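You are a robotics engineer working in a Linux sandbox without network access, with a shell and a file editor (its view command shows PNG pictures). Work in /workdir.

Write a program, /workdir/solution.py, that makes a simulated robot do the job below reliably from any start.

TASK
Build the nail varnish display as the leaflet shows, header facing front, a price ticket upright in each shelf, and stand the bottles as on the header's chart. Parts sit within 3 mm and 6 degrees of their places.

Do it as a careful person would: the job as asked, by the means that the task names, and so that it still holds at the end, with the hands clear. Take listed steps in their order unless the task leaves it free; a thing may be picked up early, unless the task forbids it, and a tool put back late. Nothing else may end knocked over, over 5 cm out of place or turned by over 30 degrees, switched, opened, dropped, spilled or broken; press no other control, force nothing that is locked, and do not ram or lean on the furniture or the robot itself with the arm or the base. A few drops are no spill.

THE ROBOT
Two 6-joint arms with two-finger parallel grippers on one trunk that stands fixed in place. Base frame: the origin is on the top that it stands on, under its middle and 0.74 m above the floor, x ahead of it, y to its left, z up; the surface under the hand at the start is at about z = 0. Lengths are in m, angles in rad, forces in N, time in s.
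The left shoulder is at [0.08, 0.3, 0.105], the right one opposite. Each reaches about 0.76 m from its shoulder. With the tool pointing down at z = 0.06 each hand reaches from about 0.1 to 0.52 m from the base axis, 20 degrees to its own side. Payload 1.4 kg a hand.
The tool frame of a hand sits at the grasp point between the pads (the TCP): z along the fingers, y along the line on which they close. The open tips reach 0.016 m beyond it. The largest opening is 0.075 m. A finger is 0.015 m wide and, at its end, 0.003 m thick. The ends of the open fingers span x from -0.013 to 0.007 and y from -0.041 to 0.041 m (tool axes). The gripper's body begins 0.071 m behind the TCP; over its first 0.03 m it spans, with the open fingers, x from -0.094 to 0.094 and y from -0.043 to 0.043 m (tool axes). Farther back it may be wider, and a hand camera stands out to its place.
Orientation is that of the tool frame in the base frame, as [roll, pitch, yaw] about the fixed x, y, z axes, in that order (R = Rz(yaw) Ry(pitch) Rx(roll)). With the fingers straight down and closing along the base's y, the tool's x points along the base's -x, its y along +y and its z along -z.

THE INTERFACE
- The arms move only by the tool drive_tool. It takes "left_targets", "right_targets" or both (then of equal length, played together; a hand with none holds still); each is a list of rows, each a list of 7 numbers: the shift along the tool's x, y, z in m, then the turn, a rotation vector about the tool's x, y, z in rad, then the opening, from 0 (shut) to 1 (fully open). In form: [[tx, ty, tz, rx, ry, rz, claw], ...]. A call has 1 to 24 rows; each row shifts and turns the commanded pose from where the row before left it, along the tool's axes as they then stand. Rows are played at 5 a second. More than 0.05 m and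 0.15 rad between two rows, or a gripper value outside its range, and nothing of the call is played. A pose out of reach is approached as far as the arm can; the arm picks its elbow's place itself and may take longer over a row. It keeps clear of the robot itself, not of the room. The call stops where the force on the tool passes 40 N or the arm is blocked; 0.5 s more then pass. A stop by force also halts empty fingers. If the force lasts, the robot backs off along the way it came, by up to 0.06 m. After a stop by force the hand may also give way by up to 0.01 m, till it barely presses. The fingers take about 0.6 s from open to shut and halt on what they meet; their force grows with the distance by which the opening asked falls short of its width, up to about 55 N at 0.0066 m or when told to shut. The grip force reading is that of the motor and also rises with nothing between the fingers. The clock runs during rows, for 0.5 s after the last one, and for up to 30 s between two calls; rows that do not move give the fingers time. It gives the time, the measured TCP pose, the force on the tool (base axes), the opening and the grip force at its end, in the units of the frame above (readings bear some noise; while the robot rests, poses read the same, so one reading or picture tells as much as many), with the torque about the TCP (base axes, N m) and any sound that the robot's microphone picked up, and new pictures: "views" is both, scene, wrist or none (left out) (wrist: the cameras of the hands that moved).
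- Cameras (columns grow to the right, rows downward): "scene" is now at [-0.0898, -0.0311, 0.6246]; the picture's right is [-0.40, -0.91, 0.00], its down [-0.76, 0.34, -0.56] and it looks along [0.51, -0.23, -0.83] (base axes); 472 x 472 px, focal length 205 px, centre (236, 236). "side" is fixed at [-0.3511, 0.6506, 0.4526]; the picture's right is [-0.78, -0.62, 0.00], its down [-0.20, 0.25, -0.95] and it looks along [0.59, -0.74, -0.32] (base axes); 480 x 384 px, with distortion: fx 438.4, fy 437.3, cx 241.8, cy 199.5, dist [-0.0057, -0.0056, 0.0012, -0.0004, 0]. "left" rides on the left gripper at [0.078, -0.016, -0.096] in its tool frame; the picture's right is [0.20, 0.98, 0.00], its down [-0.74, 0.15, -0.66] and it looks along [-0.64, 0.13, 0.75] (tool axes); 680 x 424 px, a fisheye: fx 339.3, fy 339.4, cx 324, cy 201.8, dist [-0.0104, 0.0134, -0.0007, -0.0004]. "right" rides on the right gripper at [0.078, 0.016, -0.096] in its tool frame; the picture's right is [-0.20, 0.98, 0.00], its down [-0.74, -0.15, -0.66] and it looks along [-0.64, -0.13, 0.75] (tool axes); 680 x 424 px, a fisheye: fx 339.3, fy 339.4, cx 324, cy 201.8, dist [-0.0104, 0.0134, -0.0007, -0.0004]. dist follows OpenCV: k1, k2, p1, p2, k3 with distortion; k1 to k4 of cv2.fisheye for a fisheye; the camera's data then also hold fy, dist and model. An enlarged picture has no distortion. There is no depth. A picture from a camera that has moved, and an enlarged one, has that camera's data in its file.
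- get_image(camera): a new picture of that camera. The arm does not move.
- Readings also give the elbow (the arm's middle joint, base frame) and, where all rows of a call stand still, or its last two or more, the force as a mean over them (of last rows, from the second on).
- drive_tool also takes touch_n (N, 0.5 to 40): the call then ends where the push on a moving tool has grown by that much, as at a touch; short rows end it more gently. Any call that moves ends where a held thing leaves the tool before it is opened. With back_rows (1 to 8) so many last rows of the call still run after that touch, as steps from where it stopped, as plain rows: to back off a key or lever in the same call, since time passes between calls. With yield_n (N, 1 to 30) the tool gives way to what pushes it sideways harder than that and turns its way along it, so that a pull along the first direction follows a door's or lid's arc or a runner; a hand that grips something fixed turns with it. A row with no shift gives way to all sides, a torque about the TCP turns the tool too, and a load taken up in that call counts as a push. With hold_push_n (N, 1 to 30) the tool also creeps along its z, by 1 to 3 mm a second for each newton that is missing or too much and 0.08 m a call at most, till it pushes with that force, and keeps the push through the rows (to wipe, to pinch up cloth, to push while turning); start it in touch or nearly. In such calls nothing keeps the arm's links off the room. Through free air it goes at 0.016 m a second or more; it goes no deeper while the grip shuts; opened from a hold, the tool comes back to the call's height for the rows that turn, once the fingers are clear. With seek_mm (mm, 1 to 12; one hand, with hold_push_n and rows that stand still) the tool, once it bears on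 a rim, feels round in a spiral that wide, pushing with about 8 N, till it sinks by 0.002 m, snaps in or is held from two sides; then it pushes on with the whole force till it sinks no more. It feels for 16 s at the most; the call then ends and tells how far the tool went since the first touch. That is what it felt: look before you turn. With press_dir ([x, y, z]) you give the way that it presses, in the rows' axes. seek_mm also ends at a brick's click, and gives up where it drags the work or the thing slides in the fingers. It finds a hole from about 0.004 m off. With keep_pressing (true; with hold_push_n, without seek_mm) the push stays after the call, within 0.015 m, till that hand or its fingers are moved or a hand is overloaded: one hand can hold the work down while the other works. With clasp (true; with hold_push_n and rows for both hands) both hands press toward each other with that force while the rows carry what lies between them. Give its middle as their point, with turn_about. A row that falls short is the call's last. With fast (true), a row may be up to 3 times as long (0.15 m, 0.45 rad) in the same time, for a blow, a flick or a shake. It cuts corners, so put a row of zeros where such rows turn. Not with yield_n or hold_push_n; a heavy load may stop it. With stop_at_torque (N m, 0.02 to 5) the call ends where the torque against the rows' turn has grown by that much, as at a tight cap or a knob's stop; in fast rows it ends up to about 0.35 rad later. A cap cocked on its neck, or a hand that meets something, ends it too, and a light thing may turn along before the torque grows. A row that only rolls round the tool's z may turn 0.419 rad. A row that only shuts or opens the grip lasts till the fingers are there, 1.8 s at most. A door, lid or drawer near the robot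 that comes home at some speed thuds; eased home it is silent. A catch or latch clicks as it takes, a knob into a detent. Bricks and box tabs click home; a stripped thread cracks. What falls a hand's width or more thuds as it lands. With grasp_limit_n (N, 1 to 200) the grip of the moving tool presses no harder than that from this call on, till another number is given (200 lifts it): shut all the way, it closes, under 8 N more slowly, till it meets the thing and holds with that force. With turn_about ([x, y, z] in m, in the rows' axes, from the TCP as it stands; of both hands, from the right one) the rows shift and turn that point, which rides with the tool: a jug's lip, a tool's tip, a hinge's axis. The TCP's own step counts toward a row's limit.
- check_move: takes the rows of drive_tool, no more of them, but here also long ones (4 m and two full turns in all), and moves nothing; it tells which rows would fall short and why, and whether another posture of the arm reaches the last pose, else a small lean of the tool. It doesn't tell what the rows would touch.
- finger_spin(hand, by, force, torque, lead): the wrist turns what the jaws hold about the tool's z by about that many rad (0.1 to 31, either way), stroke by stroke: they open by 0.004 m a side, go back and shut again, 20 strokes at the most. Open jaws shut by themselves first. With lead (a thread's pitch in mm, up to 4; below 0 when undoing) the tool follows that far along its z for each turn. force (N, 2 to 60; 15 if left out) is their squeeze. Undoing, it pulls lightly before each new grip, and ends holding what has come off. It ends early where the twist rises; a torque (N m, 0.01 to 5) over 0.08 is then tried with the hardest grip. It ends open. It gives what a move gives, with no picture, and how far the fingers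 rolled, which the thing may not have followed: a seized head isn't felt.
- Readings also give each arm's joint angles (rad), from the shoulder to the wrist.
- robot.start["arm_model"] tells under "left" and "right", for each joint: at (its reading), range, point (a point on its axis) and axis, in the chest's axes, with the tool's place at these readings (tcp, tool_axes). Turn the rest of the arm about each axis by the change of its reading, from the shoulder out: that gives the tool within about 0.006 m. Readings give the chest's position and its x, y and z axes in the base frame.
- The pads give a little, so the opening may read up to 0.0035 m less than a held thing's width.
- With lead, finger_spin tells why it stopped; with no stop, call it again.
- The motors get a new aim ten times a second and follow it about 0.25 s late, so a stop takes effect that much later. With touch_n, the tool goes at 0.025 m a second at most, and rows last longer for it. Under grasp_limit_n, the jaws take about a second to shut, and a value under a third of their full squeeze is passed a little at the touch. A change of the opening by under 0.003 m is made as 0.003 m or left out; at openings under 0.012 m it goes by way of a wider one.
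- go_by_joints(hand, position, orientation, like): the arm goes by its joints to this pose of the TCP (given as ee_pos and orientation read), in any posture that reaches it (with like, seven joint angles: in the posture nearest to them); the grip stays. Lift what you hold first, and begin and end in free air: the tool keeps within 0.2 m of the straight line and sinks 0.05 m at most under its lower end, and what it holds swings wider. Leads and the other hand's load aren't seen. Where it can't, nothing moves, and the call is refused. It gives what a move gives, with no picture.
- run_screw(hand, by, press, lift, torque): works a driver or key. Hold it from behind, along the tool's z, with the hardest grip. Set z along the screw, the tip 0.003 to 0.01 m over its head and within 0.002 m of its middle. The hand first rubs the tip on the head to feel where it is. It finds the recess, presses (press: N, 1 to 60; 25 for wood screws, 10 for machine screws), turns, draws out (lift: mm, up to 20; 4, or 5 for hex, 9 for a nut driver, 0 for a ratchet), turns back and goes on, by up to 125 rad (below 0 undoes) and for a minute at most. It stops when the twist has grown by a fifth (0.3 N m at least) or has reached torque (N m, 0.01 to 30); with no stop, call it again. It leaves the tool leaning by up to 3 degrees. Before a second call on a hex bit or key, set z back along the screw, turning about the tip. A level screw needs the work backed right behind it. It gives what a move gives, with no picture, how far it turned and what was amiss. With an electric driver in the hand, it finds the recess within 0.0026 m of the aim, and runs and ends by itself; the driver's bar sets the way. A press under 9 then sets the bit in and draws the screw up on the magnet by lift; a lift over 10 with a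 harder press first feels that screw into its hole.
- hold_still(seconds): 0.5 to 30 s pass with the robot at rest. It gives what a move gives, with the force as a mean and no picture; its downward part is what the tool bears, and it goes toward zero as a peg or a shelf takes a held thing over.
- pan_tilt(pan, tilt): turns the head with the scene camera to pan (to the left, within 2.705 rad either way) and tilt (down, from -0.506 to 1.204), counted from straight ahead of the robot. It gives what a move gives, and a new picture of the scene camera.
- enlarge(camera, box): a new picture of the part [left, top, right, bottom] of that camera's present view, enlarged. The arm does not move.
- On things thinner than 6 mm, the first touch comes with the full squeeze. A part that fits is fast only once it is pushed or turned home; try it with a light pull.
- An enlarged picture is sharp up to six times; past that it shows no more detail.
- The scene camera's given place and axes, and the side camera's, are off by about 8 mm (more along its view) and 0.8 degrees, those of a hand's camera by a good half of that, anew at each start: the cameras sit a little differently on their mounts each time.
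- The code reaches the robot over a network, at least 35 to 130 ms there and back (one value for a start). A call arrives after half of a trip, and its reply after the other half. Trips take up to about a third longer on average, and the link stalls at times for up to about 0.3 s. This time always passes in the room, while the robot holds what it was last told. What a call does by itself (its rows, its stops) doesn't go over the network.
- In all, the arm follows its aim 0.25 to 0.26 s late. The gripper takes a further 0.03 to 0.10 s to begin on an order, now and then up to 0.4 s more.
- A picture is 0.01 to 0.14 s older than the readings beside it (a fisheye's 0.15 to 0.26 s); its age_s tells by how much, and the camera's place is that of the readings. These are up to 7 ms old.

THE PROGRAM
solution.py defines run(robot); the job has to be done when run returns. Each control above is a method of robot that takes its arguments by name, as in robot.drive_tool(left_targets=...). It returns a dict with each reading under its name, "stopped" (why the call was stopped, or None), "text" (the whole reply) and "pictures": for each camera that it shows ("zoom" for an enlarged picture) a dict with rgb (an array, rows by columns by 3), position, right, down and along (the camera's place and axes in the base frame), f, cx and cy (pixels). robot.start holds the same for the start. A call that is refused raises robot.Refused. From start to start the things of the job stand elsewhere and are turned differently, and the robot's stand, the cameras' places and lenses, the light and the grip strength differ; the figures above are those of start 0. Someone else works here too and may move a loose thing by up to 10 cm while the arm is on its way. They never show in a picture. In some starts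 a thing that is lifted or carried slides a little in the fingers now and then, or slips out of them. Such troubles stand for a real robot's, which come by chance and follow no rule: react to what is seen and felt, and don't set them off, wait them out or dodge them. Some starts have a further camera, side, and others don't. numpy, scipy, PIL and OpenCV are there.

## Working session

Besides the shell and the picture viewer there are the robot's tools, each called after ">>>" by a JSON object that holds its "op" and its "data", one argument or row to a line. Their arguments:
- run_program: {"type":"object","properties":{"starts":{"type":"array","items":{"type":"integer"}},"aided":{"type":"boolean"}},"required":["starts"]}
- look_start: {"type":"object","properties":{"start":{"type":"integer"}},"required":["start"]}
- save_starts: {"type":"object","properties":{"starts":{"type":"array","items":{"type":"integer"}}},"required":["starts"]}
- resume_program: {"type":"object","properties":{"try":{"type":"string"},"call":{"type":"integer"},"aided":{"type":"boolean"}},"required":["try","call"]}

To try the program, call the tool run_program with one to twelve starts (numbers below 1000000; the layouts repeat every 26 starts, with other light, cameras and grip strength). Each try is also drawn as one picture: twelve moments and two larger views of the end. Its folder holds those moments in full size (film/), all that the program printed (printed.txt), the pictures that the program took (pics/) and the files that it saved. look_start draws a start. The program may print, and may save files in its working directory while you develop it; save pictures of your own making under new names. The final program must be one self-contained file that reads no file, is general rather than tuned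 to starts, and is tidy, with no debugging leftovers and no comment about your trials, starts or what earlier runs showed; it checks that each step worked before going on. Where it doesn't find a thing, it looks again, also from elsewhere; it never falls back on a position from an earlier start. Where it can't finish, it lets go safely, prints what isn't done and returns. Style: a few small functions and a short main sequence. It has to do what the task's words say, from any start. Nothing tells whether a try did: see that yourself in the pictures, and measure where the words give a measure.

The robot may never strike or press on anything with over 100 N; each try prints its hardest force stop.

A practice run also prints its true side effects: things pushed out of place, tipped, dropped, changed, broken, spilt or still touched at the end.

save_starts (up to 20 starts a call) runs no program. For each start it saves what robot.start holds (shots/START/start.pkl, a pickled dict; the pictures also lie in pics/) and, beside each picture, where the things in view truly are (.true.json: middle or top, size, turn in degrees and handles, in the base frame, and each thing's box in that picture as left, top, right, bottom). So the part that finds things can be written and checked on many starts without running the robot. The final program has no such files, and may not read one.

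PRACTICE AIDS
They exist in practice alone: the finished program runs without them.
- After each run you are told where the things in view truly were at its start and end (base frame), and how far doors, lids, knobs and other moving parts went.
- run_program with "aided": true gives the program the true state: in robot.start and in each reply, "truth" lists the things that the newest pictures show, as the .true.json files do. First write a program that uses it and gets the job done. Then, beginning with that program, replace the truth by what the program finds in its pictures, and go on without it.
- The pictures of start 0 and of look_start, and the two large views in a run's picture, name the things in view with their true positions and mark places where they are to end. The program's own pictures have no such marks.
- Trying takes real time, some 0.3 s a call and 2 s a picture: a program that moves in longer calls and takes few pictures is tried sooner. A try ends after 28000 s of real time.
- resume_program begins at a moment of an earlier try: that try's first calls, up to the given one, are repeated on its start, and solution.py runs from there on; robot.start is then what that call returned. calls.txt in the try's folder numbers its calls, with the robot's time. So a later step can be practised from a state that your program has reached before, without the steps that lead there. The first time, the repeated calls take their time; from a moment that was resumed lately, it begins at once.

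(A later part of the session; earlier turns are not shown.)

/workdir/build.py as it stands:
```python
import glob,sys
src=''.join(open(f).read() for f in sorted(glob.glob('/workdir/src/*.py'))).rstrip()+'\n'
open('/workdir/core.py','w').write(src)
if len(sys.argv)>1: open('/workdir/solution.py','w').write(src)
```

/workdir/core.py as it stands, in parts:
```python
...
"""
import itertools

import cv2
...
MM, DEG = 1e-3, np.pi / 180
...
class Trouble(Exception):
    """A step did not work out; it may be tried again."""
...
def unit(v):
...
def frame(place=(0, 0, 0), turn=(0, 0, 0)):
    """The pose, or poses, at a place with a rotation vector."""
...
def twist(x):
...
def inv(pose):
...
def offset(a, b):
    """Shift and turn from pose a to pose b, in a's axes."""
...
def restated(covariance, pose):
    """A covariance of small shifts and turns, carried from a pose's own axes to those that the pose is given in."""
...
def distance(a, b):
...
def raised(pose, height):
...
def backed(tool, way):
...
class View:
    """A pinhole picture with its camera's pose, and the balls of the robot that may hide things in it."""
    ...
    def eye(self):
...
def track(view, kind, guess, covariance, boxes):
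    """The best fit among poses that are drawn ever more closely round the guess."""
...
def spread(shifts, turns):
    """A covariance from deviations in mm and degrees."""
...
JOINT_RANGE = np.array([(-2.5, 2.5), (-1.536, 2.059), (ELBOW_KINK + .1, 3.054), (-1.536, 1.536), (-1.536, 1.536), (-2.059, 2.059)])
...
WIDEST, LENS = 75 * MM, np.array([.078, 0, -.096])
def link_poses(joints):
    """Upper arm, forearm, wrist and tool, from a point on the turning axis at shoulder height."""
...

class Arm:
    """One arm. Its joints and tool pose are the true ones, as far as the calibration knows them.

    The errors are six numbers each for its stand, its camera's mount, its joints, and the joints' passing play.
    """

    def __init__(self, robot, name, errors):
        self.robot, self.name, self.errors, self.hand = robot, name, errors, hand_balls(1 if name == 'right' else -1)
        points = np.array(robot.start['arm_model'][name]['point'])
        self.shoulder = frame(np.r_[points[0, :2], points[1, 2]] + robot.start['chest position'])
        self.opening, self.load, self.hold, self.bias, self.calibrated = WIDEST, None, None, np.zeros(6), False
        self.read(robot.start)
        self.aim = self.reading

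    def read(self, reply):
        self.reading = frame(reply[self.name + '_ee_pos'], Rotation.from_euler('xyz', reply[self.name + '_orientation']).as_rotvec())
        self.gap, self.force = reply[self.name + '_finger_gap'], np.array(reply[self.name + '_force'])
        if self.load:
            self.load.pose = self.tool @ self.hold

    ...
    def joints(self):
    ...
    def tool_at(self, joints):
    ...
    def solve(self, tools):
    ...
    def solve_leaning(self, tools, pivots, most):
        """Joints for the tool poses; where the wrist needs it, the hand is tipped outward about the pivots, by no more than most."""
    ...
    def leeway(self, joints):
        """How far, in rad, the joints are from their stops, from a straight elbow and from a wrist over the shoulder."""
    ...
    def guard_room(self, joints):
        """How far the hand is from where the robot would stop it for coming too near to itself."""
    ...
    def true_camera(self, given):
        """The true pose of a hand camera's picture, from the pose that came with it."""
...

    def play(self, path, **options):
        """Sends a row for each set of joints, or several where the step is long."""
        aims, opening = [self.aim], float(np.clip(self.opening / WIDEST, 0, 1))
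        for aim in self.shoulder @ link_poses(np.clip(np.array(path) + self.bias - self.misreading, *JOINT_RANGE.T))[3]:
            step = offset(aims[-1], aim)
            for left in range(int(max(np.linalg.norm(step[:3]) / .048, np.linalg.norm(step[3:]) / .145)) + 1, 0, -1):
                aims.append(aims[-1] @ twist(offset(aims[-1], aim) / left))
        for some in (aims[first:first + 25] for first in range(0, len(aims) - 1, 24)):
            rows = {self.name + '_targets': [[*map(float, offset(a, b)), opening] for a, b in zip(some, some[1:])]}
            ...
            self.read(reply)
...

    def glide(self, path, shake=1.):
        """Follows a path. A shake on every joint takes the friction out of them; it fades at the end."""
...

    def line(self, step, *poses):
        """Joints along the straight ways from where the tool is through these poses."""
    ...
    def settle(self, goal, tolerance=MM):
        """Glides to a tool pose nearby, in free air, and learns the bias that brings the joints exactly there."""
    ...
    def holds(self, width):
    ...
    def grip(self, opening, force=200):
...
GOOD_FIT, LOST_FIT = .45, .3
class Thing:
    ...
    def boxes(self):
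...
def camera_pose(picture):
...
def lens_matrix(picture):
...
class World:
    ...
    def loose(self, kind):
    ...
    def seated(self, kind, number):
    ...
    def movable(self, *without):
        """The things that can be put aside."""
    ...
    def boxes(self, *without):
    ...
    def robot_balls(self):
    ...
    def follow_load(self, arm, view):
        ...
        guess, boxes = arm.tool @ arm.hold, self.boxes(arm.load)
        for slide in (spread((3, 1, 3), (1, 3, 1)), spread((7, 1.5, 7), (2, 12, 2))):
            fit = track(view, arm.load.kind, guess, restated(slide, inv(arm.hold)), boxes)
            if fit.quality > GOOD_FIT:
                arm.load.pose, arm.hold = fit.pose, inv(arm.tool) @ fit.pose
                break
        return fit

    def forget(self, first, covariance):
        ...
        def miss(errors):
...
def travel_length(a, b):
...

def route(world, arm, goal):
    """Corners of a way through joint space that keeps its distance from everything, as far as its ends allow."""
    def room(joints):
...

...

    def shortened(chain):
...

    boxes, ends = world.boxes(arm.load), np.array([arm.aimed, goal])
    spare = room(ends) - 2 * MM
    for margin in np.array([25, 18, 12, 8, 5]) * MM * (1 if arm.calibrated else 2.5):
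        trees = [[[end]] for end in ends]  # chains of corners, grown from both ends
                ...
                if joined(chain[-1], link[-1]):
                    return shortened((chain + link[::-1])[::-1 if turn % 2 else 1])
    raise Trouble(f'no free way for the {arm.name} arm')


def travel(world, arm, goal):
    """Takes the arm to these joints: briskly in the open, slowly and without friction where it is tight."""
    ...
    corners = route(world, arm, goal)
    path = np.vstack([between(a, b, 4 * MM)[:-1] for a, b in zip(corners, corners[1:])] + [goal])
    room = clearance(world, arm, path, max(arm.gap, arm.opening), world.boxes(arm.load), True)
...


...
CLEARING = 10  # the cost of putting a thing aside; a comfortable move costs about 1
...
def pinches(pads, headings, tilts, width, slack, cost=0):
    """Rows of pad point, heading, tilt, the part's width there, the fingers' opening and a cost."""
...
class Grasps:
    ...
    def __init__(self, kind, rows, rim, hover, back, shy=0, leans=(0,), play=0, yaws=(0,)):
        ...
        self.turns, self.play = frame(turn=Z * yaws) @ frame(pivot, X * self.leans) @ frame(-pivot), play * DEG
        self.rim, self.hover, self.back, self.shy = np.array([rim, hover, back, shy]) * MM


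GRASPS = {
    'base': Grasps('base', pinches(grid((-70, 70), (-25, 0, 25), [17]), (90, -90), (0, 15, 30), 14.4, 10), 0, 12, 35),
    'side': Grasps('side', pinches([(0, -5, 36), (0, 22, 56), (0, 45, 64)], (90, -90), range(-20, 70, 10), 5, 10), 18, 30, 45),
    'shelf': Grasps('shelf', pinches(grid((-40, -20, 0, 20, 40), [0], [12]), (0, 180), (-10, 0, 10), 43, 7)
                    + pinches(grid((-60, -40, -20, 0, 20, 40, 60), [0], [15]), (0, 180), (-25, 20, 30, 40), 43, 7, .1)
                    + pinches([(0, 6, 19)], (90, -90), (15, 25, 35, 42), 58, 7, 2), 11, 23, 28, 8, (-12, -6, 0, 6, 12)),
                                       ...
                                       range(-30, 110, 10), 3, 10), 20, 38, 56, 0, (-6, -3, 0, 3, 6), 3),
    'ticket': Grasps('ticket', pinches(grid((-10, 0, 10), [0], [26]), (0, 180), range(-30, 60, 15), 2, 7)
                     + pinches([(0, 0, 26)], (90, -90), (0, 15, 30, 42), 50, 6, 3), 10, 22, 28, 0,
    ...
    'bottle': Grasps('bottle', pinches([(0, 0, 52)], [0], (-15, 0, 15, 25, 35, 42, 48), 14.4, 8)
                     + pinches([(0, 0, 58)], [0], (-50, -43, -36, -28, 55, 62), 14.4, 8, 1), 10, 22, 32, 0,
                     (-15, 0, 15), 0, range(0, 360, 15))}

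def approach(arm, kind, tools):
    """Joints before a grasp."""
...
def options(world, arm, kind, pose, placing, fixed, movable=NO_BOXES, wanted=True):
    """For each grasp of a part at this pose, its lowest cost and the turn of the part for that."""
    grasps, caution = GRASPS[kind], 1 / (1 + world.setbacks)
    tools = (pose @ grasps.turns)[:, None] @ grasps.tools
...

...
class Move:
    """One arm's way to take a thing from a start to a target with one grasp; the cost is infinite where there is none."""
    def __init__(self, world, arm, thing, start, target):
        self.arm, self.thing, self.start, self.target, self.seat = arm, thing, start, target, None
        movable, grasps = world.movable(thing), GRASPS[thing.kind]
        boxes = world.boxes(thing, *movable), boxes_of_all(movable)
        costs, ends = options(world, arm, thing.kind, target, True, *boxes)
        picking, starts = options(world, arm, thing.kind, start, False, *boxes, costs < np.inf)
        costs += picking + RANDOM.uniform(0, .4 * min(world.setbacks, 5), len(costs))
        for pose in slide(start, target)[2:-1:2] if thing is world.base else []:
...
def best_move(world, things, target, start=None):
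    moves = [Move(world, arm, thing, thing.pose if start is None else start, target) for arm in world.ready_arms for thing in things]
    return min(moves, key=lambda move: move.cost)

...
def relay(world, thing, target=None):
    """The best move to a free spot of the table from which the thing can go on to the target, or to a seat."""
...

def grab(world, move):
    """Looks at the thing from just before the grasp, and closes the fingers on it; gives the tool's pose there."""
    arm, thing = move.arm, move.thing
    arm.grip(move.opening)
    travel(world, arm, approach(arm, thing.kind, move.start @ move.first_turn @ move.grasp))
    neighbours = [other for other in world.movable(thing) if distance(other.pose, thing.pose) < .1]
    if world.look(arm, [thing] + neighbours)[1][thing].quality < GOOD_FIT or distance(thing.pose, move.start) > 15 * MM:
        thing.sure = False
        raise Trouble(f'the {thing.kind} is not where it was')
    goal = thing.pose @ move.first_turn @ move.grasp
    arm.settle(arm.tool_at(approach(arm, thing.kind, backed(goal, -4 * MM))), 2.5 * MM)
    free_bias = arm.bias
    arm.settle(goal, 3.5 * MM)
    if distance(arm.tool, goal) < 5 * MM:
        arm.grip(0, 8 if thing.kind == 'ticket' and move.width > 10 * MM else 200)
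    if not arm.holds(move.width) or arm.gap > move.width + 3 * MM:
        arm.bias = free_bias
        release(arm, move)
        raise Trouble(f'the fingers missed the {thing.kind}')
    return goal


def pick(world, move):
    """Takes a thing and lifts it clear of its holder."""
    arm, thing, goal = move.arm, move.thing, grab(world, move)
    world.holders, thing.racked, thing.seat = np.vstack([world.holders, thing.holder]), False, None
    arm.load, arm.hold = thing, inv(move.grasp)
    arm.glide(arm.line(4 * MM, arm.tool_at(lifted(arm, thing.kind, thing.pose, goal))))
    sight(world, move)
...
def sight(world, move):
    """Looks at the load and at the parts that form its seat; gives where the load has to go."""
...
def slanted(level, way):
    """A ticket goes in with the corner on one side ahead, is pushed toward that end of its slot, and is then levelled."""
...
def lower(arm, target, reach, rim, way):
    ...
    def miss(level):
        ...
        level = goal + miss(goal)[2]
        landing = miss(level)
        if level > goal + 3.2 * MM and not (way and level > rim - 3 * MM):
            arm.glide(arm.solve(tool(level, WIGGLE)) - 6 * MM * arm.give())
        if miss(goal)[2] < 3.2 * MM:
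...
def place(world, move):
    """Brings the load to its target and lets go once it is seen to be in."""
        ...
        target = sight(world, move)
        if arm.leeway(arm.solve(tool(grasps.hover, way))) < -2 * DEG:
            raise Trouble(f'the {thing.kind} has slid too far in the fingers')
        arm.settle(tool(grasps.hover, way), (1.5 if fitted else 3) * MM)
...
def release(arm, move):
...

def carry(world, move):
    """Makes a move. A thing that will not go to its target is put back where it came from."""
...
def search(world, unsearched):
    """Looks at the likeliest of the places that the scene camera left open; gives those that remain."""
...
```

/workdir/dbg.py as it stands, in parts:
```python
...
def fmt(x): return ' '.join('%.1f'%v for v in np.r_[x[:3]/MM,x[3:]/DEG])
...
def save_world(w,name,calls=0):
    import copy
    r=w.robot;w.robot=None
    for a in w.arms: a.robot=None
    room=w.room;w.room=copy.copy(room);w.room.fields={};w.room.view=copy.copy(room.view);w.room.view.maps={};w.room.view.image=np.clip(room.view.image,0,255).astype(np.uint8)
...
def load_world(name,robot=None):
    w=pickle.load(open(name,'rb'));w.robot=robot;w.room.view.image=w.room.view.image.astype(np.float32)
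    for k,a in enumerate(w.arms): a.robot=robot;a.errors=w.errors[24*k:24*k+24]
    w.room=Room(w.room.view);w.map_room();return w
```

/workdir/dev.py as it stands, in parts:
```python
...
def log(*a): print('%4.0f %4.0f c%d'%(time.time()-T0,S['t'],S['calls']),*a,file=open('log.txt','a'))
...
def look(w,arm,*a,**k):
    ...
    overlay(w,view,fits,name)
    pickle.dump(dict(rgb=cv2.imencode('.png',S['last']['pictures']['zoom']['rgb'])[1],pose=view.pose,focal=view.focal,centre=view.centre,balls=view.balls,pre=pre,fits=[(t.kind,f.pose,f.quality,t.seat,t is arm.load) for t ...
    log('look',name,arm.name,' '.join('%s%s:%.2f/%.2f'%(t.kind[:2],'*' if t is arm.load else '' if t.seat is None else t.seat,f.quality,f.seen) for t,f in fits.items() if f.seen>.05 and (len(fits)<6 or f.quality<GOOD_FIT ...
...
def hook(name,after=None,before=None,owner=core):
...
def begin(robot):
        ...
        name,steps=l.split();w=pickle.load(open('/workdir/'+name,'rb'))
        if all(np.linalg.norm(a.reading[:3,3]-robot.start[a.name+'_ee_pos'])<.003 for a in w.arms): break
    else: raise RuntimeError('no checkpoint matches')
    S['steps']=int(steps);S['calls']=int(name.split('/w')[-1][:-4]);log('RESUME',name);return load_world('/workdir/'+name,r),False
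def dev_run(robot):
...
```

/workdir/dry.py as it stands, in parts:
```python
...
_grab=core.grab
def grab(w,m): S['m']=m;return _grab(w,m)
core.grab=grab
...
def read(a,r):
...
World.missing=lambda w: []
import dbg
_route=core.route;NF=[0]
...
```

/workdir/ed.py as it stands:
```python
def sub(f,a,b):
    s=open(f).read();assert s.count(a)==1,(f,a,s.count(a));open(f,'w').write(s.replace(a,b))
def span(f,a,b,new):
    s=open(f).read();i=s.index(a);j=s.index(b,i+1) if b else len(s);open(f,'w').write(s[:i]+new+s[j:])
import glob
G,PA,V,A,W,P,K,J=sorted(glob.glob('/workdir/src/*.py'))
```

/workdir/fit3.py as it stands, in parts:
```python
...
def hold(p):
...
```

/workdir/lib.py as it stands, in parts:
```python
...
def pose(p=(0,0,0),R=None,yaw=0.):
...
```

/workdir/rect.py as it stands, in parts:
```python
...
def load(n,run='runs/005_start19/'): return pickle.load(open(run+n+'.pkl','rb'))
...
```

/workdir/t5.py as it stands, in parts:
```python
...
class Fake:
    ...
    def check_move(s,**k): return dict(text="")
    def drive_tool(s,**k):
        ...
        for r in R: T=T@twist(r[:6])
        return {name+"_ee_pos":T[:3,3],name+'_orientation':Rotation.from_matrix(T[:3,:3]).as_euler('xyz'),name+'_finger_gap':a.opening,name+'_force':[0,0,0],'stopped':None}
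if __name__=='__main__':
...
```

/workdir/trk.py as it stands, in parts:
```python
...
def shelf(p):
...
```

```bash
cd /workdir; python3 - <<'E'
from ed import *
sub(G,"import itertools\n","import copy\nimport re\n")
span(A,"    def play(self","    def glide(self",'''    def rows_to(self, aims):
        """The rows of one call toward these poses, with long steps divided; gives the poses of all the steps too."""
        steps = [self.aim]
        for aim in aims:
            step = offset(steps[-1], aim)
            for left in range(int(max(np.linalg.norm(step[:3]) / .048, np.linalg.norm(step[3:]) / .145)) + 1, 0, -1):
                steps.append(steps[-1] @ twist(offset(steps[-1], aim) / left))
        opening = float(np.clip(self.opening / WIDEST, 0, 1))
        return {self.name + '_targets': [[*map(float, offset(a, b)), opening] for a, b in zip(steps, steps[1:25])]}, steps[1:]

    def play(self, path, **options):
        """Sends a row for each set of joints. A few rows that would fall short are left out."""
        aims, left_out = list(self.shoulder @ link_poses(np.clip(np.array(path) + self.bias - self.misreading, *JOINT_RANGE.T))[3]), 0
        while aims:
            rows, aims = self.rows_to(aims)
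            short = re.search(r'fall short: rows? (\\d+)', self.robot.check_move(**rows)['text'])
            if short:
                left_out += 1
                if left_out > 12 or int(short[1]) == len(aims):
                    raise Trouble(f'the {self.name} arm cannot go there')
                del aims[int(short[1]) - 1]
                continue
            reply = self.robot.drive_tool(**rows, **options)
            self.read(reply)
            self.aim, aims = self.reading if reply['stopped'] else aims[:24][-1], aims[24:]
            if reply['stopped']:
                raise Trouble(f'{self.name} arm: {reply["stopped"]}')
            self.adrift |= 'out of reach' in reply['text']
            if self.adrift and self.guard_room(self.joints) > 3 * MM:
                self.take_aim(reply)

    def take_aim(self, reply):
        """After a row has fallen short, the commanded pose is unknown; this sets it to where the tool is."""
        try:
            self.read(self.robot.go_by_joints(hand=self.name, position=list(reply[self.name + '_ee_pos']),
                                              orientation=list(reply[self.name + '_orientation'])))
            self.aim, self.adrift = pose_of(reply, self.name), False
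        except self.robot.Refused:
            pass

''')
sub(A,'''        self.reading = frame(reply[self.name + '_ee_pos'], Rotation.from_euler('xyz', reply[self.name + '_orientation']).as_rotvec())
''','''        self.reading = pose_of(reply, self.name)
''')
sub(A,'''class Arm:
''','''def pose_of(reply, hand):
    return frame(reply[hand + '_ee_pos'], Rotation.from_euler('xyz', reply[hand + '_orientation']).as_rotvec())


class Arm:
''')
sub(A,"        self.aim = self.reading\n\n","        self.aim, self.adrift, self.pinch = self.reading, False, None\n\n")
sub(P,'''def route(world, arm, goal):''','''def way_out(arm, joints, room):
    """Joints a little above or behind these, where a straight way leads to more free space."""
    tool, sizes = arm.tool_at(joints), np.linspace(0, .05, 6)[:, None]
    tools = np.concatenate([raised(tool, sizes), backed(tool, sizes)])
    ways = np.linspace(joints, np.vstack([joints, arm.solve_leaning(tools, tools[:, :3, 3], 12 * DEG)]), 9)
    rooms = room(ways)
    passable = (rooms.min(0) > min(rooms[0, 0] - 2 * MM, 10 * MM)) & (arm.leeway(ways).min(0) >= min(DEG, arm.leeway(joints)) - 1e-6)
    return ways[-1, np.argmax(np.minimum(rooms[-1], 30 * MM) - travel_length(joints, ways[-1]) / 10 + passable)]


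def route(world, arm, goal):''')
sub(P,'''    boxes, ends = world.boxes(arm.load), np.array([arm.aimed, goal])
    spare = room(ends) - 2 * MM
''','''    boxes = world.boxes(arm.load)
    ends = np.array([way_out(arm, end, room) for end in (arm.aimed, goal)])
    spare = room(ends) - 2 * MM
''')
sub(P,"return shortened((chain + link[::-1])[::-1 if turn % 2 else 1])","return [arm.aimed, *shortened((chain + link[::-1])[::-1 if turn % 2 else 1]), goal]")
sub(P,"for a, b in zip(corners, corners[1:])] + [goal])","for a, b in zip(corners, corners[1:])] + [goal])") 
# held grasps
sub(P,'''        self.rim, self.hover, self.back, self.shy = np.array([rim, hover, back, shy]) * MM
''','''        self.kind, (self.rim, self.hover, self.back, self.shy) = kind, np.array([rim, hover, back, shy]) * MM

    def open_to(self, arm):
        """For an arm with a load, only the grasp that it has."""
        grasps = copy.copy(self)
        if arm.load:
            grasps.tools, grasps.widths, grasps.openings, grasps.costs = (np.array([value]) for value in (inv(arm.hold), *arm.pinch, 0))
        return grasps
''')
sub(P,"    grasps, caution = GRASPS[kind], 1 / (1 + world.setbacks)","    grasps, caution = GRASPS[kind].open_to(arm), 1 / (1 + world.setbacks)")
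sub(P,"        self.kind, (self.rim, self.hover, self.back, self.shy) = kind, np.array([rim, hover, back, shy]) * MM","        self.rim, self.hover, self.back, self.shy = np.array([rim, hover, back, shy]) * MM")
sub(P,"        movable, grasps = world.movable(thing), GRASPS[thing.kind]\n","        movable, grasps = world.movable(thing), GRASPS[thing.kind].open_to(arm)\n")
sub(P,'''        picking, starts = options(world, arm, thing.kind, start, False, *boxes, costs < np.inf)
''','''        picking, starts = (0, ends) if arm.load else options(world, arm, thing.kind, start, False, *boxes, costs < np.inf)
''')
sub(P,'''    moves = [Move(world, arm, thing, thing.pose if start is None else start, target) for arm in world.ready_arms for thing in things]
''','''    arms = [arm for arm in world.arms if arm.load] or world.ready_arms
    moves = [Move(world, arm, thing, thing.pose if start is None else start, target) for arm in arms for thing in things]
''')
sub(P,"+ pinches([(0, 0, 58)], [0], (-50, -43, -36, -28, 55, 62), 14.4, 8, 1), 10, 22, 32, 0,","+ pinches([(0, 0, 58)], [0], (-50, -43, -36, -28, 55, 62), 14.4, 8, 1)\n                     + pinches([(0, 0, 26)], [0], (-39, -32), 24, 6, 8), 10, 22, 32, 0,")
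sub(P,"(0, 180), range(-30, 60, 15), 2, 7)","(0, 180), range(-30, 60, 15), 2, 8.5)")
sub(W,'''        for slide in (spread((3, 1, 3), (1, 3, 1)), spread((7, 1.5, 7), (2, 12, 2))):
            fit = track(view, arm.load.kind, guess, restated(slide, inv(arm.hold)), boxes)
            if fit.quality > GOOD_FIT:
                arm.load.pose, arm.hold = fit.pose, inv(arm.tool) @ fit.pose
                break
        return fit
''','''        near, *far = (track(view, arm.load.kind, guess, restated(spread((shift, 1, shift), (1, turn, 1)), inv(arm.hold)), boxes)
                      for shift, turn in ((3, 3), (6, 10), (5, 22)))
        fit = max([near] + far, key=lambda fit: fit.quality + .08 * (fit is near))
        if fit.quality > GOOD_FIT:
            arm.load.pose, arm.hold = fit.pose, inv(arm.tool) @ fit.pose
        return fit
''')
span(K,"def grab(","def pick(",'''def grab(world, move):
    """Looks at the thing from just before the grasp, and closes the fingers on it; gives the tool's pose there."""
    arm, thing = move.arm, move.thing
    arm.grip(move.opening)
    travel(world, arm, approach(arm, thing.kind, move.start @ move.first_turn @ move.grasp))
    neighbours = [other for other in world.movable(thing) if distance(other.pose, thing.pose) < .1]
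    thing.vagueness = np.inf
    thing.sure = world.look(arm, [thing] + neighbours)[1][thing].quality > GOOD_FIT
    goal, change = thing.pose @ move.first_turn @ move.grasp, offset(move.start, thing.pose)
    if not thing.sure or np.linalg.norm(change[:3]) > 10 * MM or np.linalg.norm(change[3:]) > 5 * DEG or arm.leeway(arm.solve(goal)) < 0:
        raise Trouble(f'the {thing.kind} is not where it was')
    arm.settle(arm.tool_at(approach(arm, thing.kind, backed(goal, -4 * MM))), 2.5 * MM)
    free_bias = arm.bias
    arm.settle(goal, 3.5 * MM)
    if distance(arm.tool, goal) < 5 * MM:
        arm.grip(0, 8 if thing.kind == 'ticket' and move.width > 10 * MM else 200)
    if not arm.holds(move.width) or arm.gap > move.width + 3 * MM:
        arm.bias = free_bias
        release(arm, move)
        raise Trouble(f'the fingers missed the {thing.kind}')
    return goal


''')
sub(K,"    arm.load, arm.hold = thing, inv(move.grasp)\n","    arm.load, arm.hold, arm.pinch = thing, inv(move.grasp), (move.width, move.opening)\n")
sub(K,"< -2 * DEG:\n            raise Trouble(f'the {thing.kind} has slid","< -.5 * DEG:\n            raise Trouble(f'the {thing.kind} has slid")
span(K,"def carry(","\n\n# ----" if 0 else None,'''def next_try(world, move, home, tries):
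    """For the load as it now lies in the fingers: a move to its target, or else back home, or else to a free spot."""
    for target, seat in [(move.target, move.seat)] * (tries < 2) + [(home, None)] * (tries < 4):
        retry = best_move(world, [move.thing], target if seat is None else world.seat(move.thing.kind, seat))
        retry.seat = seat
        if retry.cost < CLEARING:
            return retry
    return relay(world, move.thing) if move.thing in world.movable() else retry


def carry(world, move):
    """Makes a move, and sees to it that the hand ends empty."""
    arm, home = move.arm, move.thing.levelled
    for tries in range(7):
        try:
            if arm.load is None:
                pick(world, move)
            if tries or arm.leeway(arm.solve(raised(move.target, GRASPS[move.thing.kind].hover) @ move.last_turn @ inv(arm.hold))) < DEG:
                move = next_try(world, move, home, tries)
            return place(world, move)
        except Trouble:
            if arm.load is None:
                raise
            move.seat, seat = None, move.seat
            sight(world, move)
            move.seat = seat
    raise Trouble(f'the {move.thing.kind} cannot be put down')


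''')
sub(K,'''        landing = miss(level)
''','''        landing = miss(level)
        probe(arm, level, goal, landing, aside, way)
''')
E
cat >> dev.py <<'E'
def probe(arm,level,goal,landing,aside,way):
    w=S['w'];m=S['move']
    if arm.load.kind!='ticket' or level<5*MM: return log('   peck level %.1f'%(level/MM),fmt(landing),'aside',np.round(aside[:2]/MM,1)) if arm.load.kind=='ticket' else 0
    keep=arm.hold.copy(),w.errors.copy(),w.covariance.copy(),[t.pose.copy() for t in w.things]
    target=core.sight(w,m);seen=offset(target@slanted(level,way),arm.load.pose@inv(m.last_turn))
    log('   peck level %.1f'%(level/MM),fmt(landing),'aside',np.round(aside[:2]/MM,1),'SEEN',fmt(seen))
    arm.hold,w.errors[:],w.covariance=keep[:3]
    for t,p in zip(w.things,keep[3]): t.pose=p
core.probe=probe
hook('place',None,lambda w,m: S.update(move=m))
E
python3 - <<'E'
s=open('/workdir/dbg.py').read()
s=s.replace("for k,a in enumerate(w.arms): a.robot=robot;","for a in w.arms: a.__dict__.setdefault('adrift',False)\n    for k,a in enumerate(w.arms): a.robot=robot;")
open('/workdir/dbg.py','w').write(s)
E
python3 build.py; export OMP_NUM_THREADS=1; (timeout 500 python3 dry.py 2 11 16 17 22 > o1.txt 2>&1 &) ; timeout 500 python3 dry.py 1 4 12 24 23 8 > o2.txt 2>&1; sleep 10; cut -c1-330 o1.txt o2.txt; printf 'runs/030_start205/w498.pkl 1\nruns/030_start185/w392.pkl 1\n' > resume.txt
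```

```text
Traceback (most recent call last):
  File "/workdir/dry.py", line 30, in <module>
    w.site=None;core.persist(w,core.set_up_base);t1=time.time()
                ~~~~~~~~~~~~^^^^^^^^^^^^^^^^^^^^
  File "/workdir/dev.py", line 55, in g
    try: r=f(*a,**k)
           ~^^^^^^^^
  File "/workdir/core.py", line 1750, in persist
    if step(world, *details):
       ~~~~^^^^^^^^^^^^^^^^^
  File "/workdir/core.py", line 1767, in set_up_base
    return carry(world, unblocked(world, relay(world, thing)))
  File "/workdir/dev.py", line 55, in g
    try: r=f(*a,**k)
           ~^^^^^^^^
  File "/workdir/core.py", line 1644, in carry
    pick(world, move)
    ~~~~^^^^^^^^^^^^^
  File "/workdir/dev.py", line 55, in g
    try: r=f(*a,**k)
           ~^^^^^^^^
  File "/workdir/core.py", line 1503, in pick
    arm, thing, goal = move.arm, move.thing, grab(world, move)
                                             ~~~~^^^^^^^^^^^^^
  File "/workdir/dry.py", line 9, in grab
    def grab(w,m): S['m']=m;return _grab(w,m)
                                   ~~~~~^^^^^
  File "/workdir/dev.py", line 55, in g
    try: r=f(*a,**k)
           ~^^^^^^^^
  File "/workdir/core.py", line 1481, in grab
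    arm.grip(move.opening)
    ~~~~~~~~^^^^^^^^^^^^^^
  File "/workdir/core.py", line 753, in grip
    self.play([self.aimed] * (3 if force > 55 else 7), grasp_limit_n=force)
    ~~~~~~~~~^^^^^^^^^^^^^^^^^^^^^^^^^^^^^^^^^^^^^^^^^^^^^^^^^^^^^^^^^^^^^^
  File "/workdir/dev.py", line 78, in play
    try: _play(a,path,**k)
         ~~~~~^^^^^^^^^^^^
  File "/workdir/core.py", line 702, in play
    self.adrift |= 'out of reach' in reply['text']
                                     ~~~~~^^^^^^^^
KeyError: 'text'
Traceback (most recent call last):
  File "/workdir/dry.py", line 31, in <module>
    for k,n in STEPS[:9+len(w.of('bottle'))]: core.persist(w,core.fill_seat,k,n)
                                              ~~~~~~~~~~~~^^^^^^^^^^^^^^^^^^^^^^
  File "/workdir/dev.py", line 55, in g
    try: r=f(*a,**k)
           ~^^^^^^^^
  File "/workdir/core.py", line 1750, in persist
    if step(world, *details):
       ~~~~^^^^^^^^^^^^^^^^^
  File "/workdir/core.py", line 1776, in fill_seat
    carry(world, next_move(world, things, world.seat(kind, number), number))
    ~~~~~^^^^^^^^^^^^^^^^^^^^^^^^^^^^^^^^^^^^^^^^^^^^^^^^^^^^^^^^^^^^^^^^^^^
  File "/workdir/dev.py", line 55, in g
    try: r=f(*a,**k)
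           ~^^^^^^^^
  File "/workdir/core.py", line 1644, in carry
    pick(world, move)
    ~~~~^^^^^^^^^^^^^
  File "/workdir/dev.py", line 55, in g
    try: r=f(*a,**k)
           ~^^^^^^^^
  File "/workdir/core.py", line 1503, in pick
    arm, thing, goal = move.arm, move.thing, grab(world, move)
                                             ~~~~^^^^^^^^^^^^^
  File "/workdir/dry.py", line 9, in grab
    def grab(w,m): S['m']=m;return _grab(w,m)
                                   ~~~~~^^^^^
  File "/workdir/dev.py", line 55, in g
    try: r=f(*a,**k)
           ~^^^^^^^^
  File "/workdir/core.py", line 1481, in grab
    arm.grip(move.opening)
    ~~~~~~~~^^^^^^^^^^^^^^
  File "/workdir/core.py", line 753, in grip
    self.play([self.aimed] * (3 if force > 55 else 7), grasp_limit_n=force)
    ~~~~~~~~~^^^^^^^^^^^^^^^^^^^^^^^^^^^^^^^^^^^^^^^^^^^^^^^^^^^^^^^^^^^^^^
  File "/workdir/dev.py", line 78, in play
    try: _play(a,path,**k)
         ~~~~~^^^^^^^^^^^^
  File "/workdir/core.py", line 702, in play
    self.adrift |= 'out of reach' in reply['text']
                                     ~~~~~^^^^^^^^
KeyError: 'text'
```

```bash
cd /workdir; sed -i "s/'stopped':None}/'stopped':None,'text':''}/" t5.py; sed -i "s/^import dbg$/import dbg;core.probe=lambda *a:0;Arm.play=dev._play/" dry.py;  export OMP_NUM_THREADS=1; (timeout 560 python3 dry.py 2 11 16 17 22 > o1.txt 2>&1 &) ; timeout 560 python3 dry.py 1 4 12 24 23 8 > o2.txt 2>&1; sleep 10; cut -c1-330 o1.txt o2.txt | tail -20
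```

```text
2 ok  moves 19 rows 3173 16+9s ['bottle None right 8.8', 'header 0 left 4.6', 'bottle 8 right 8.7'] []
11 ok  moves 18 rows 3021 7+10s ['bottle 8 right 8.9'] []
16 ok  moves 18 rows 3051 9+13s ['bottle 4 right 9.1'] []
17 ok  moves 18 rows 3011 11+13s ['shelf 2 left 4.0'] []
22 ok  moves 19 rows 3612 8+17s ['shelf None right 2.6', 'ticket 2 right 4.3'] []
1 ok  moves 18 rows 3022 9+11s ['bottle 2 right 9.3'] []
4 ok  moves 18 rows 2989 8+10s ['bottle 1 right 8.1'] []
12 ok  moves 18 rows 2936 11+12s ['ticket 0 right 4.2'] []
24 ok  moves 19 rows 3103 11+15s ['shelf None left 3.1'] []
23 ok  moves 19 rows 3155 18+12s ['shelf None left 4.0'] []
8 ok  moves 18 rows 2933 8+12s [] []
```

>>> {"op": "resume_program", "data": {
  "try": "030_start205",
  "call": 498,
  "aided": true
}}

```text
start 205: the program crashed; ended at 784 s after 0 calls; force stops 0; side effects: none; picture: runs/033_start205/film.png
truly, at the start (base frame, m): black display base middle [0.356, 0.031, 0.013], turned 11.0 degrees; purple stepped side middle [0.422, -0.16, 0.062], turned -102.0 degrees; purple stepped side middle [0.411, -0.215, 0.062], turned -102.0 degrees; white shelf bar middle [0.143, 0.005, 0.008], turned 129.0 degrees; white shelf bar middle [0.245, 0.252, 0.008], turned 81.0 degrees; white shelf bar middle [0.614, 0.059, 0.008], turned -80.0 degrees; pink header card middle [0.49, 0.229, 0.074], turned -91.0 degrees; yellow price ticket middle [0.379, -0.328, 0.023], turned -72.0 degrees; yellow price ticket middle [0.426, -0.313, 0.023], turned -72.0 degrees; yellow price ticket middle [0.474, -0.298, 0.023], turned -72.0 degrees; red nail varnish middle [0.284, -0.26, 0.033], turned -93.0 degrees; pink nail varnish middle [0.18, -0.191, 0.033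], turned -126.0 degrees; orange nail varnish middle [0.205, -0.398, 0.033], turned 136.0 degrees; yellow nail varnish middle [0.284, -0.114, 0.033], turned 37.0 degrees; green nail varnish middle [0.159, -0.108, 0.033], turned -73.0 degrees; teal nail varnish middle [0.286, -0.317, 0.033], turned -92.0 degrees
truly, at the end (base frame, m): black display base middle [0.356, 0.032, 0.013], turned 11.0 degrees; purple stepped side middle [0.425, 0.045, 0.063], turned 11.0 degrees; purple stepped side middle [0.288, 0.019, 0.063], turned 11.0 degrees; white shelf bar middle [0.367, -0.023, 0.039], turned 11.0 degrees; white shelf bar middle [0.358, 0.022, 0.067], turned 11.0 degrees; white shelf bar middle [0.349, 0.068, 0.095], turned 11.0 degrees; pink header card middle [0.343, 0.1, 0.159], turned 11.0 degrees; yellow price ticket middle [0.351, 0.052, 0.109], turned 11.0 degrees; yellow price ticket middle [0.429, -0.312, 0.023], turned -73.0 degrees; yellow price ticket middle [0.476, -0.297, 0.023], turned -73.0 degrees; red nail varnish middle [0.284, -0.26, 0.033], turned -93.0 degrees; pink nail varnish middle [0.18, -0.191, 0.033], turned -126.0 degrees; orange nail varnish middle [0.205, -0.398, 0.033], turned 136.0 degrees; yellow nail varnish middle [0.284, -0.114, 0.033], turned 37.0 degrees; green nail varnish middle [0.159, -0.108, 0.033], turned -73.0 degrees; teal nail varnish middle [0.286, -0.317, 0.033], turned -92.0 degrees
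Traceback (most recent call last):
  File "solution.py", line 4, in run
    def run(robot): dev_run(robot)
                    ~~~~~~~^^^^^^^
  File "/workdir/dev.py", line 94, in dev_run
    w,fresh=begin(robot);S['w']=w
            ~~~~~^^^^^^^
  File "/workdir/dev.py", line 90, in begin
    else: raise RuntimeError('no checkpoint matches')
          ^^^^^^^^^^^^^^^^^^^^^^^^^^^^^^^^^^^^^^^^^^^
RuntimeError: no checkpoint matches
```

```bash
cd /workdir; grep -v " look " runs/033_start205/log.txt | cut -c11-170 | head -50
```

```text
grep: runs/033_start205/log.txt: No such file or directory
```

```bash
cd /workdir; sed -i "s/<.003 for a in w.arms/<.02 for a in w.arms/" dev.py; python3 - <<'E'
s=open('/workdir/dev.py').read()
s=s.replace("log('RESUME',name);return load_world('/workdir/'+name,r),False","log('RESUME',name);w=load_world('/workdir/'+name,r)\n    for a in w.arms: a.read(robot.start)\n    return w,False")
open('/workdir/dev.py','w').write(s)
E
```

```text
(no output)
```

>>> {"op": "resume_program", "data": {
  "try": "030_start205",
  "call": 498,
  "aided": true
}}

```text
start 205: the program ran to its end; ended at 958 s after 104 calls; force stops 0; side effects: none; picture: runs/034_start205/film.png
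truly, at the start (base frame, m): black display base middle [0.356, 0.031, 0.013], turned 11.0 degrees; purple stepped side middle [0.422, -0.16, 0.062], turned -102.0 degrees; purple stepped side middle [0.411, -0.215, 0.062], turned -102.0 degrees; white shelf bar middle [0.143, 0.005, 0.008], turned 129.0 degrees; white shelf bar middle [0.245, 0.252, 0.008], turned 81.0 degrees; white shelf bar middle [0.614, 0.059, 0.008], turned -80.0 degrees; pink header card middle [0.49, 0.229, 0.074], turned -91.0 degrees; yellow price ticket middle [0.379, -0.328, 0.023], turned -72.0 degrees; yellow price ticket middle [0.426, -0.313, 0.023], turned -72.0 degrees; yellow price ticket middle [0.474, -0.298, 0.023], turned -72.0 degrees; red nail varnish middle [0.284, -0.26, 0.033], turned -93.0 degrees; pink nail varnish middle [0.18, -0.191, 0.033], turned -126.0 degrees; orange nail varnish middle [0.205, -0.398, 0.033], turned 136.0 degrees; yellow nail varnish middle [0.284, -0.114, 0.033], turned 37.0 degrees; green nail varnish middle [0.159, -0.108, 0.033], turned -73.0 degrees; teal nail varnish middle [0.286, -0.317, 0.033], turned -92.0 degrees
truly, at the end (base frame, m): black display base middle [0.356, 0.032, 0.013], turned 11.0 degrees; purple stepped side middle [0.425, 0.044, 0.063], turned 11.0 degrees; purple stepped side middle [0.287, 0.018, 0.063], turned 11.0 degrees; white shelf bar middle [0.367, -0.024, 0.039], turned 11.0 degrees; white shelf bar middle [0.359, 0.022, 0.067], turned 11.0 degrees; white shelf bar middle [0.349, 0.067, 0.095], turned 11.0 degrees; pink header card middle [0.343, 0.099, 0.159], turned 11.0 degrees; yellow price ticket middle [0.351, 0.051, 0.109], turned 11.0 degrees; yellow price ticket middle [0.361, 0.006,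 0.081], turned 10.0 degrees; yellow price ticket middle [0.481, -0.296, 0.022], turned -73.0 degrees; red nail varnish middle [0.284, -0.26, 0.033], turned -93.0 degrees; pink nail varnish middle [0.18, -0.191, 0.033], turned -126.0 degrees; orange nail varnish middle [0.205, -0.398, 0.033], turned 136.0 degrees; yellow nail varnish middle [0.284, -0.114, 0.033], turned 37.0 degrees; green nail varnish middle [0.159, -0.108, 0.033], turned -73.0 degrees; purple nail varnish middle [0.295, -0.183, 0.033], turned -92.0 degrees
```

```bash
cd /workdir; grep -v " look " runs/034_start205/log.txt | cut -c11-170 | head -50
```

```text
c498 RESUME runs/030_start205/w498.pkl
c498 CHECKPOINT
c498 CHECKPOINT
c498 MOVE ticket 1 right 1.7 (408 -323 5 y107) -> (348 2 64 y10) pad(0 0 26) w2 tilt 15
c518   gap 1.2 hold 1.9 0.2 1.0 0.0 -0.4 -0.3
c531    peck level 8.9 -1.9 -0.3 0.8 0.6 -1.1 -0.2 aside [0. 0.] SEEN -0.7 -1.7 1.6 0.2 -1.4 -0.6
c534    peck level 9.0 -3.1 -0.3 0.8 0.7 -0.7 -0.1 aside [1.1 0.4] SEEN -1.9 -1.7 1.5 0.2 -1.1 -0.5
c537    peck level 8.6 -2.0 0.0 0.8 0.6 -0.7 -0.1 aside [3.  0.3] SEEN -2.5 -0.1 1.5 0.9 0.6 0.1
c539    peck level 2.9 2.6 0.8 0.2 0.2 -0.5 0.0 aside [3. 1.]
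c542    peck level 7.8 2.6 1.4 -3.5 0.5 6.2 -0.2 aside [3. 1.] SEEN 2.1 1.2 -2.4 0.3 6.6 -0.1
c547    peck level 9.2 0.7 0.8 -3.3 0.9 6.3 0.0 aside [ 2.3 -1.3] SEEN -0.2 2.6 -1.8 0.8 6.7 0.2
c547   lower 9.2 calls 19 2.4 0.8 9.2 0.9 -1.7 0.1
c560    peck level 9.6 0.4 -0.5 0.8 0.5 -1.1 -0.2 aside [0. 0.] SEEN 3.5 -4.7 0.2 -0.4 -2.4 -1.1
c563    peck level 10.0 -0.2 1.1 0.8 0.8 -1.1 -0.3 aside [0.1 0.3] SEEN 1.0 -2.1 -0.0 0.6 -0.9 -0.5
c566    peck level 9.9 -1.6 0.8 0.8 0.3 -0.9 -0.2 aside [-0.3  0.4] SEEN -1.0 -2.3 0.0 0.4 0.1 -0.1
c568    peck level -0.5 -1.8 2.5 3.4 -0.0 -7.7 -0.1 aside [1.1 0.8]
c571    peck level 7.4 1.5 2.2 -3.4 0.3 6.5 -0.2 aside [1.1 0.8] SEEN 0.8 0.5 -3.1 0.2 6.8 0.0
c576    peck level 7.4 3.7 1.0 -3.7 0.1 6.3 -0.3 aside [ 1.1 -0.8] SEEN 3.2 0.6 -3.6 -0.1 6.5 -0.5
c576   lower 7.4 calls 19 5.5 1.0 7.4 0.1 -1.7 -0.3
c587    peck level 8.2 -0.5 -0.5 0.7 0.6 -0.7 -0.1 aside [0. 0.] SEEN -0.1 -1.1 1.1 0.5 -0.7 -0.2
c590    peck level 8.2 -1.1 -0.2 0.7 0.4 -0.2 0.1 aside [0.6 0.2] SEEN -0.4 -1.2 0.7 0.4 -0.2 -0.2
c592    peck level -2.4 -0.2 -0.9 3.6 -0.0 -7.5 0.0 aside [ 1.6 -0. ]
c594    peck level -0.4 2.1 0.3 0.0 0.3 -0.3 -0.2 aside [ 1.6 -0. ]
c594   lower -0.4 calls 10 2.1 0.3 -0.4 0.3 -0.3 -0.2
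c602   placed -0.4 -1.5 -0.1 0.1 -0.1 -0.1
c602 CHECKPOINT
```

```bash
cd /workdir; cat > t44.py <<'E'
from dbg import *
d=glob.glob('runs/%s_start%s*/looks/'%(sys.argv[1],sys.argv[2]))[0];ref=None
for f in sorted(glob.glob(d+'*.pkl')):
    L=pickle.load(open(f,'rb'));F=L['fits'];ld=[x for x in F if x[4]];h=[x for x in F if x[0]=='shelf' and x[3] is not None]
    if ld and h:
        ref=h[0][1] if ref is None else ref
        print(f[-7:-4],'ba %.2f'%F[0][2],'shelf q%.2f'%h[0][2],fmt(offset(ref,h[0][1])),'| hold q%.2f'%ld[0][2],fmt(offset(np.eye(4),inv(ld[0][1])@L['tool']@frame(turn=Y*np.pi))),'| rel',fmt(offset(h[0][1]@frame([0,-.0155,.016]),ld[0][1]))[:16])
E
python3 t44.py 034 205; grep " look " runs/034_start205/log.txt | cut -c11-40 | tr '\n' ' '
```

```text
002 ba 0.00 shelf q0.00 0.0 0.0 0.0 0.0 0.0 0.0 | hold q0.83 -3.8 -0.2 32.8 0.0 -14.6 0.3 | rel 5.1 -330.3 -52.4
003 ba 0.00 shelf q0.77 0.3 -1.3 0.8 0.1 -0.2 -0.3 | hold q0.68 -3.1 -0.8 32.4 -1.2 -16.4 0.3 | rel -3.8 0.4 7.4 0.2
004 ba 0.00 shelf q0.79 -0.2 -1.0 0.6 0.1 -0.1 -0.1 | hold q0.64 -3.3 -0.9 32.5 -1.3 -17.1 0.1 | rel 2.1 -0.2 14.1 -0
005 ba 0.40 shelf q0.78 -0.7 0.0 0.0 0.0 -0.1 -0.1 | hold q0.67 -3.8 -0.8 32.2 -0.9 -16.8 0.3 | rel 0.4 -1.7 3.6 0.3
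006 ba 0.65 shelf q0.78 -0.6 -0.3 0.2 -0.1 -0.1 -0.1 | hold q0.69 -3.6 -0.6 32.1 -0.8 -16.8 0.3 | rel -0.8 -1.7 3.3 0.
007 ba 0.00 shelf q0.78 -0.5 -0.5 0.1 -0.0 -0.1 -0.1 | hold q0.66 -3.1 -1.1 32.1 -1.6 -18.4 -0.1 | rel -1.4 -0.1 2.9 0.
008 ba 0.00 shelf q0.75 0.2 -1.1 -0.1 0.1 -0.0 -0.3 | hold q0.71 -3.2 -0.7 32.1 -1.1 -17.5 0.1 | rel 3.7 1.2 -1.1 0.2
009 ba 0.00 shelf q0.75 0.9 -2.9 -0.2 0.1 -0.0 -0.4 | hold q0.72 -3.5 -0.9 32.0 -1.1 -17.5 0.1 | rel 1.3 2.6 0.6 0.6 
010 ba 0.00 shelf q0.80 -0.2 -0.9 0.7 0.0 -0.2 -0.2 | hold q0.73 -5.1 -0.8 32.7 -0.3 -14.7 0.3 | rel 2.3 -2.7 14.1 -1
011 ba 0.33 shelf q0.79 0.0 -3.6 -0.7 -0.0 0.0 -0.4 | hold q0.61 -2.8 -0.8 32.5 -1.3 -17.4 0.1 | rel -3.0 1.4 14.9 0.
012 ba 0.36 shelf q0.77 -1.0 0.0 -0.3 0.1 -0.0 -0.3 | hold q0.66 -4.2 -0.8 32.6 -0.3 -16.1 0.7 | rel 4.7 -4.7 3.5 -0.
013 ba 0.49 shelf q0.79 -0.7 -0.6 -0.2 0.0 -0.1 -0.3 | hold q0.70 -3.5 -0.8 32.7 -1.1 -17.6 0.1 | rel 2.3 -2.1 3.2 0.6
014 ba 0.42 shelf q0.79 -0.7 -0.0 -0.0 0.0 -0.1 -0.3 | hold q0.72 -3.3 -1.2 32.4 -1.4 -18.3 -0.0 | rel 0.3 -2.3 2.9 0.4
015 ba 0.45 shelf q0.76 0.8 -2.2 -0.2 0.1 0.0 -0.7 | hold q0.70 -3.0 -0.6 31.8 -1.2 -17.6 0.1 | rel 2.5 0.5 -2.4 0.1
016 ba 0.52 shelf q0.77 1.2 -3.0 -0.5 0.2 0.1 -0.4 | hold q0.76 -3.6 -1.1 32.2 -1.2 -17.6 0.2 | rel 4.9 0.7 -2.5 -0.
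017 ba 0.46 shelf q0.78 0.2 -1.6 0.6 0.1 -0.1 -0.2 | hold q0.67 -4.9 -0.5 32.4 -0.2 -14.8 0.4 | rel 4.1 -3.8 9.4 -1.
018 ba 0.52 shelf q0.79 0.8 -2.9 0.0 0.1 -0.1 -0.4 | hold q0.74 -4.7 -0.4 32.4 -0.1 -14.5 0.3 | rel 0.1 1.8 16.3 -0.
019 ba 0.65 shelf q0.78 0.5 -2.2 -0.2 0.0 -0.0 -0.3 | hold q0.75 -4.8 -0.4 32.2 -0.1 -14.6 0.4 | rel 1.0 -1.1 2.4 0.5
020 ba 0.61 shelf q0.79 0.3 -1.6 -0.0 0.1 -0.1 -0.2 | hold q0.75 -5.0 -0.6 32.5 -0.1 -14.6 0.4 | rel 0.8 -1.2 2.0 0.3
021 ba 0.51 shelf q0.77 1.0 -2.4 -0.1 0.0 -0.0 -0.6 | hold q0.77 -4.8 -0.6 32.5 -0.0 -14.7 0.4 | rel 1.9 -0.0 -10.4 0
c505 look 001 right ti:0.84/0. c518 look 002 right ti*:0.83/0 c523 look 003 right ti*:0.68/0 c528 look 004 right ti*:0.64/0 c531 look 005 right ti*:0.67/0 c534 look 006 right ti*:0.69/0 c537 look 007 right ti*:0.66/0 c542 look 008 right ti*:0.71/0 c547 look 009 right ti*:0.72/0 c550 look 010 right ti*:0.73/0 c557 look 011 right ti*:0.61/0 c560 look 012 right ti*:0.66/0 c563 look 013 right ti*:0.70/0 c566 look 014 right ti*:0.72/0 c571 look 015 right ti*:0.70/0 c576 look 016 right ti*:0.76/0 c579 look 017 right ti*:0.67/0 c584 look 018 right ti*:0.74/0 c587 look 019 right ti*:0.75/0 c590 look 020 right ti*:0.75/0 c595 look 021 right ti*:0.77/0 c602 look 022 right ti1:0.73/0 
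```

```bash
cd /workdir
cat > exp2.py <<'E'
from dev import *
def measure(w,arm,shelf):
    pic=w.robot.enlarge(camera=arm.name,box=[112,0,536,424])['pictures']['zoom']
    v=View(pic['rgb'],arm.true_camera(camera_pose(pic)),lens_matrix(pic),w.robot_balls())
    f=track(v,'shelf',shelf.pose,spread((2,2,2),(1,1,1)),w.boxes(shelf));return f.pose,f.quality
def glide(arm,path,sign,amp,hold=1,tail=(.85,.7,.55,.4),rest=2):
    sizes=np.r_[.5,np.ones(len(path)-1),np.repeat(tail,hold),np.zeros(rest)]
    path=np.array([*path]+[path[-1]]*(len(sizes)-len(path)))
    k=np.arange(len(path))[::-1]-rest
    s=(2.7*sizes*(-1.)**(k//hold))[:,None]*FRICTION*amp;s[:,0]*=sign
    arm.play(path+s)
def run(robot,variants,moves):
    w,_=begin(robot);S['w']=w;arm=w.arms[1];shelf=w.seated('shelf',1)
    m=best_move(w,w.loose('ticket'),w.seat('ticket',1));goal=raised(w.seat('ticket',1),22*MM)@m.last_turn@m.grasp
    travel(w,arm,arm.solve(goal));arm.settle(goal);shelf.pose,_=measure(w,arm,shelf);q=arm.solve(goal)
    radial=unit((goal-arm.shoulder)[:3,3]*[1,1,0]);tang=np.cross(Z,radial);B=np.array([tang,radial,Z]);log('r',np.linalg.norm((goal-arm.shoulder)[:2,3]),q/DEG)
    for name,kw in variants.items():
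        out=[]
        for d in moves:
            away=frame(np.array(d)*MM@B)@goal
            glide(arm,arm.line(2.5*MM,away,away),**kw);glide(arm,arm.line(2.5*MM,goal,goal,goal),**kw)
            p,qq=measure(w,arm,shelf);true=shelf.pose@inv(p)@arm.tool
            out.append(np.r_[B@(arm.tool-goal)[:3,3],B@(true-goal)[:3,3],B@(true-arm.tool)[:3,3]]/MM)
        o=np.array(out);f=lambda x:' '.join('%5.1f'%v for v in x)
        log(name,'\n  enc t',f(o[:,0]),'\n  gap t',f(o[:,6]),'\n  tru t',f(o[:,3]),'\n  sd enc',f(o[:,:3].std(0)),'true',f(o[:,3:6].std(0)),'gap',f(o[:,6:].std(0)))
E
cat > solution.py <<'E'
import sys
sys.path.insert(0,"/workdir")
import exp2,numpy as np
a=lambda x: np.array([x,1,1,1,1,1.])
def run(robot): exp2.run(robot,dict(A=dict(sign=1,amp=a(1)),B=dict(sign=-1,amp=a(1)),C2=dict(sign=1,amp=a(2)),C3=dict(sign=1,amp=a(3.5)),D=dict(sign=1,amp=a(0)),
  E=dict(sign=1,amp=a(1.6)*.7,hold=2,tail=(.9,.75,.6,.45,.3))),[(7,0,0),(-7,0,0),(2.5,0,0),(-2.5,0,0),(0,0,10),(5,5,5),(-5,5,5),(0,0,10)])
E
```

```text
(no output)
```

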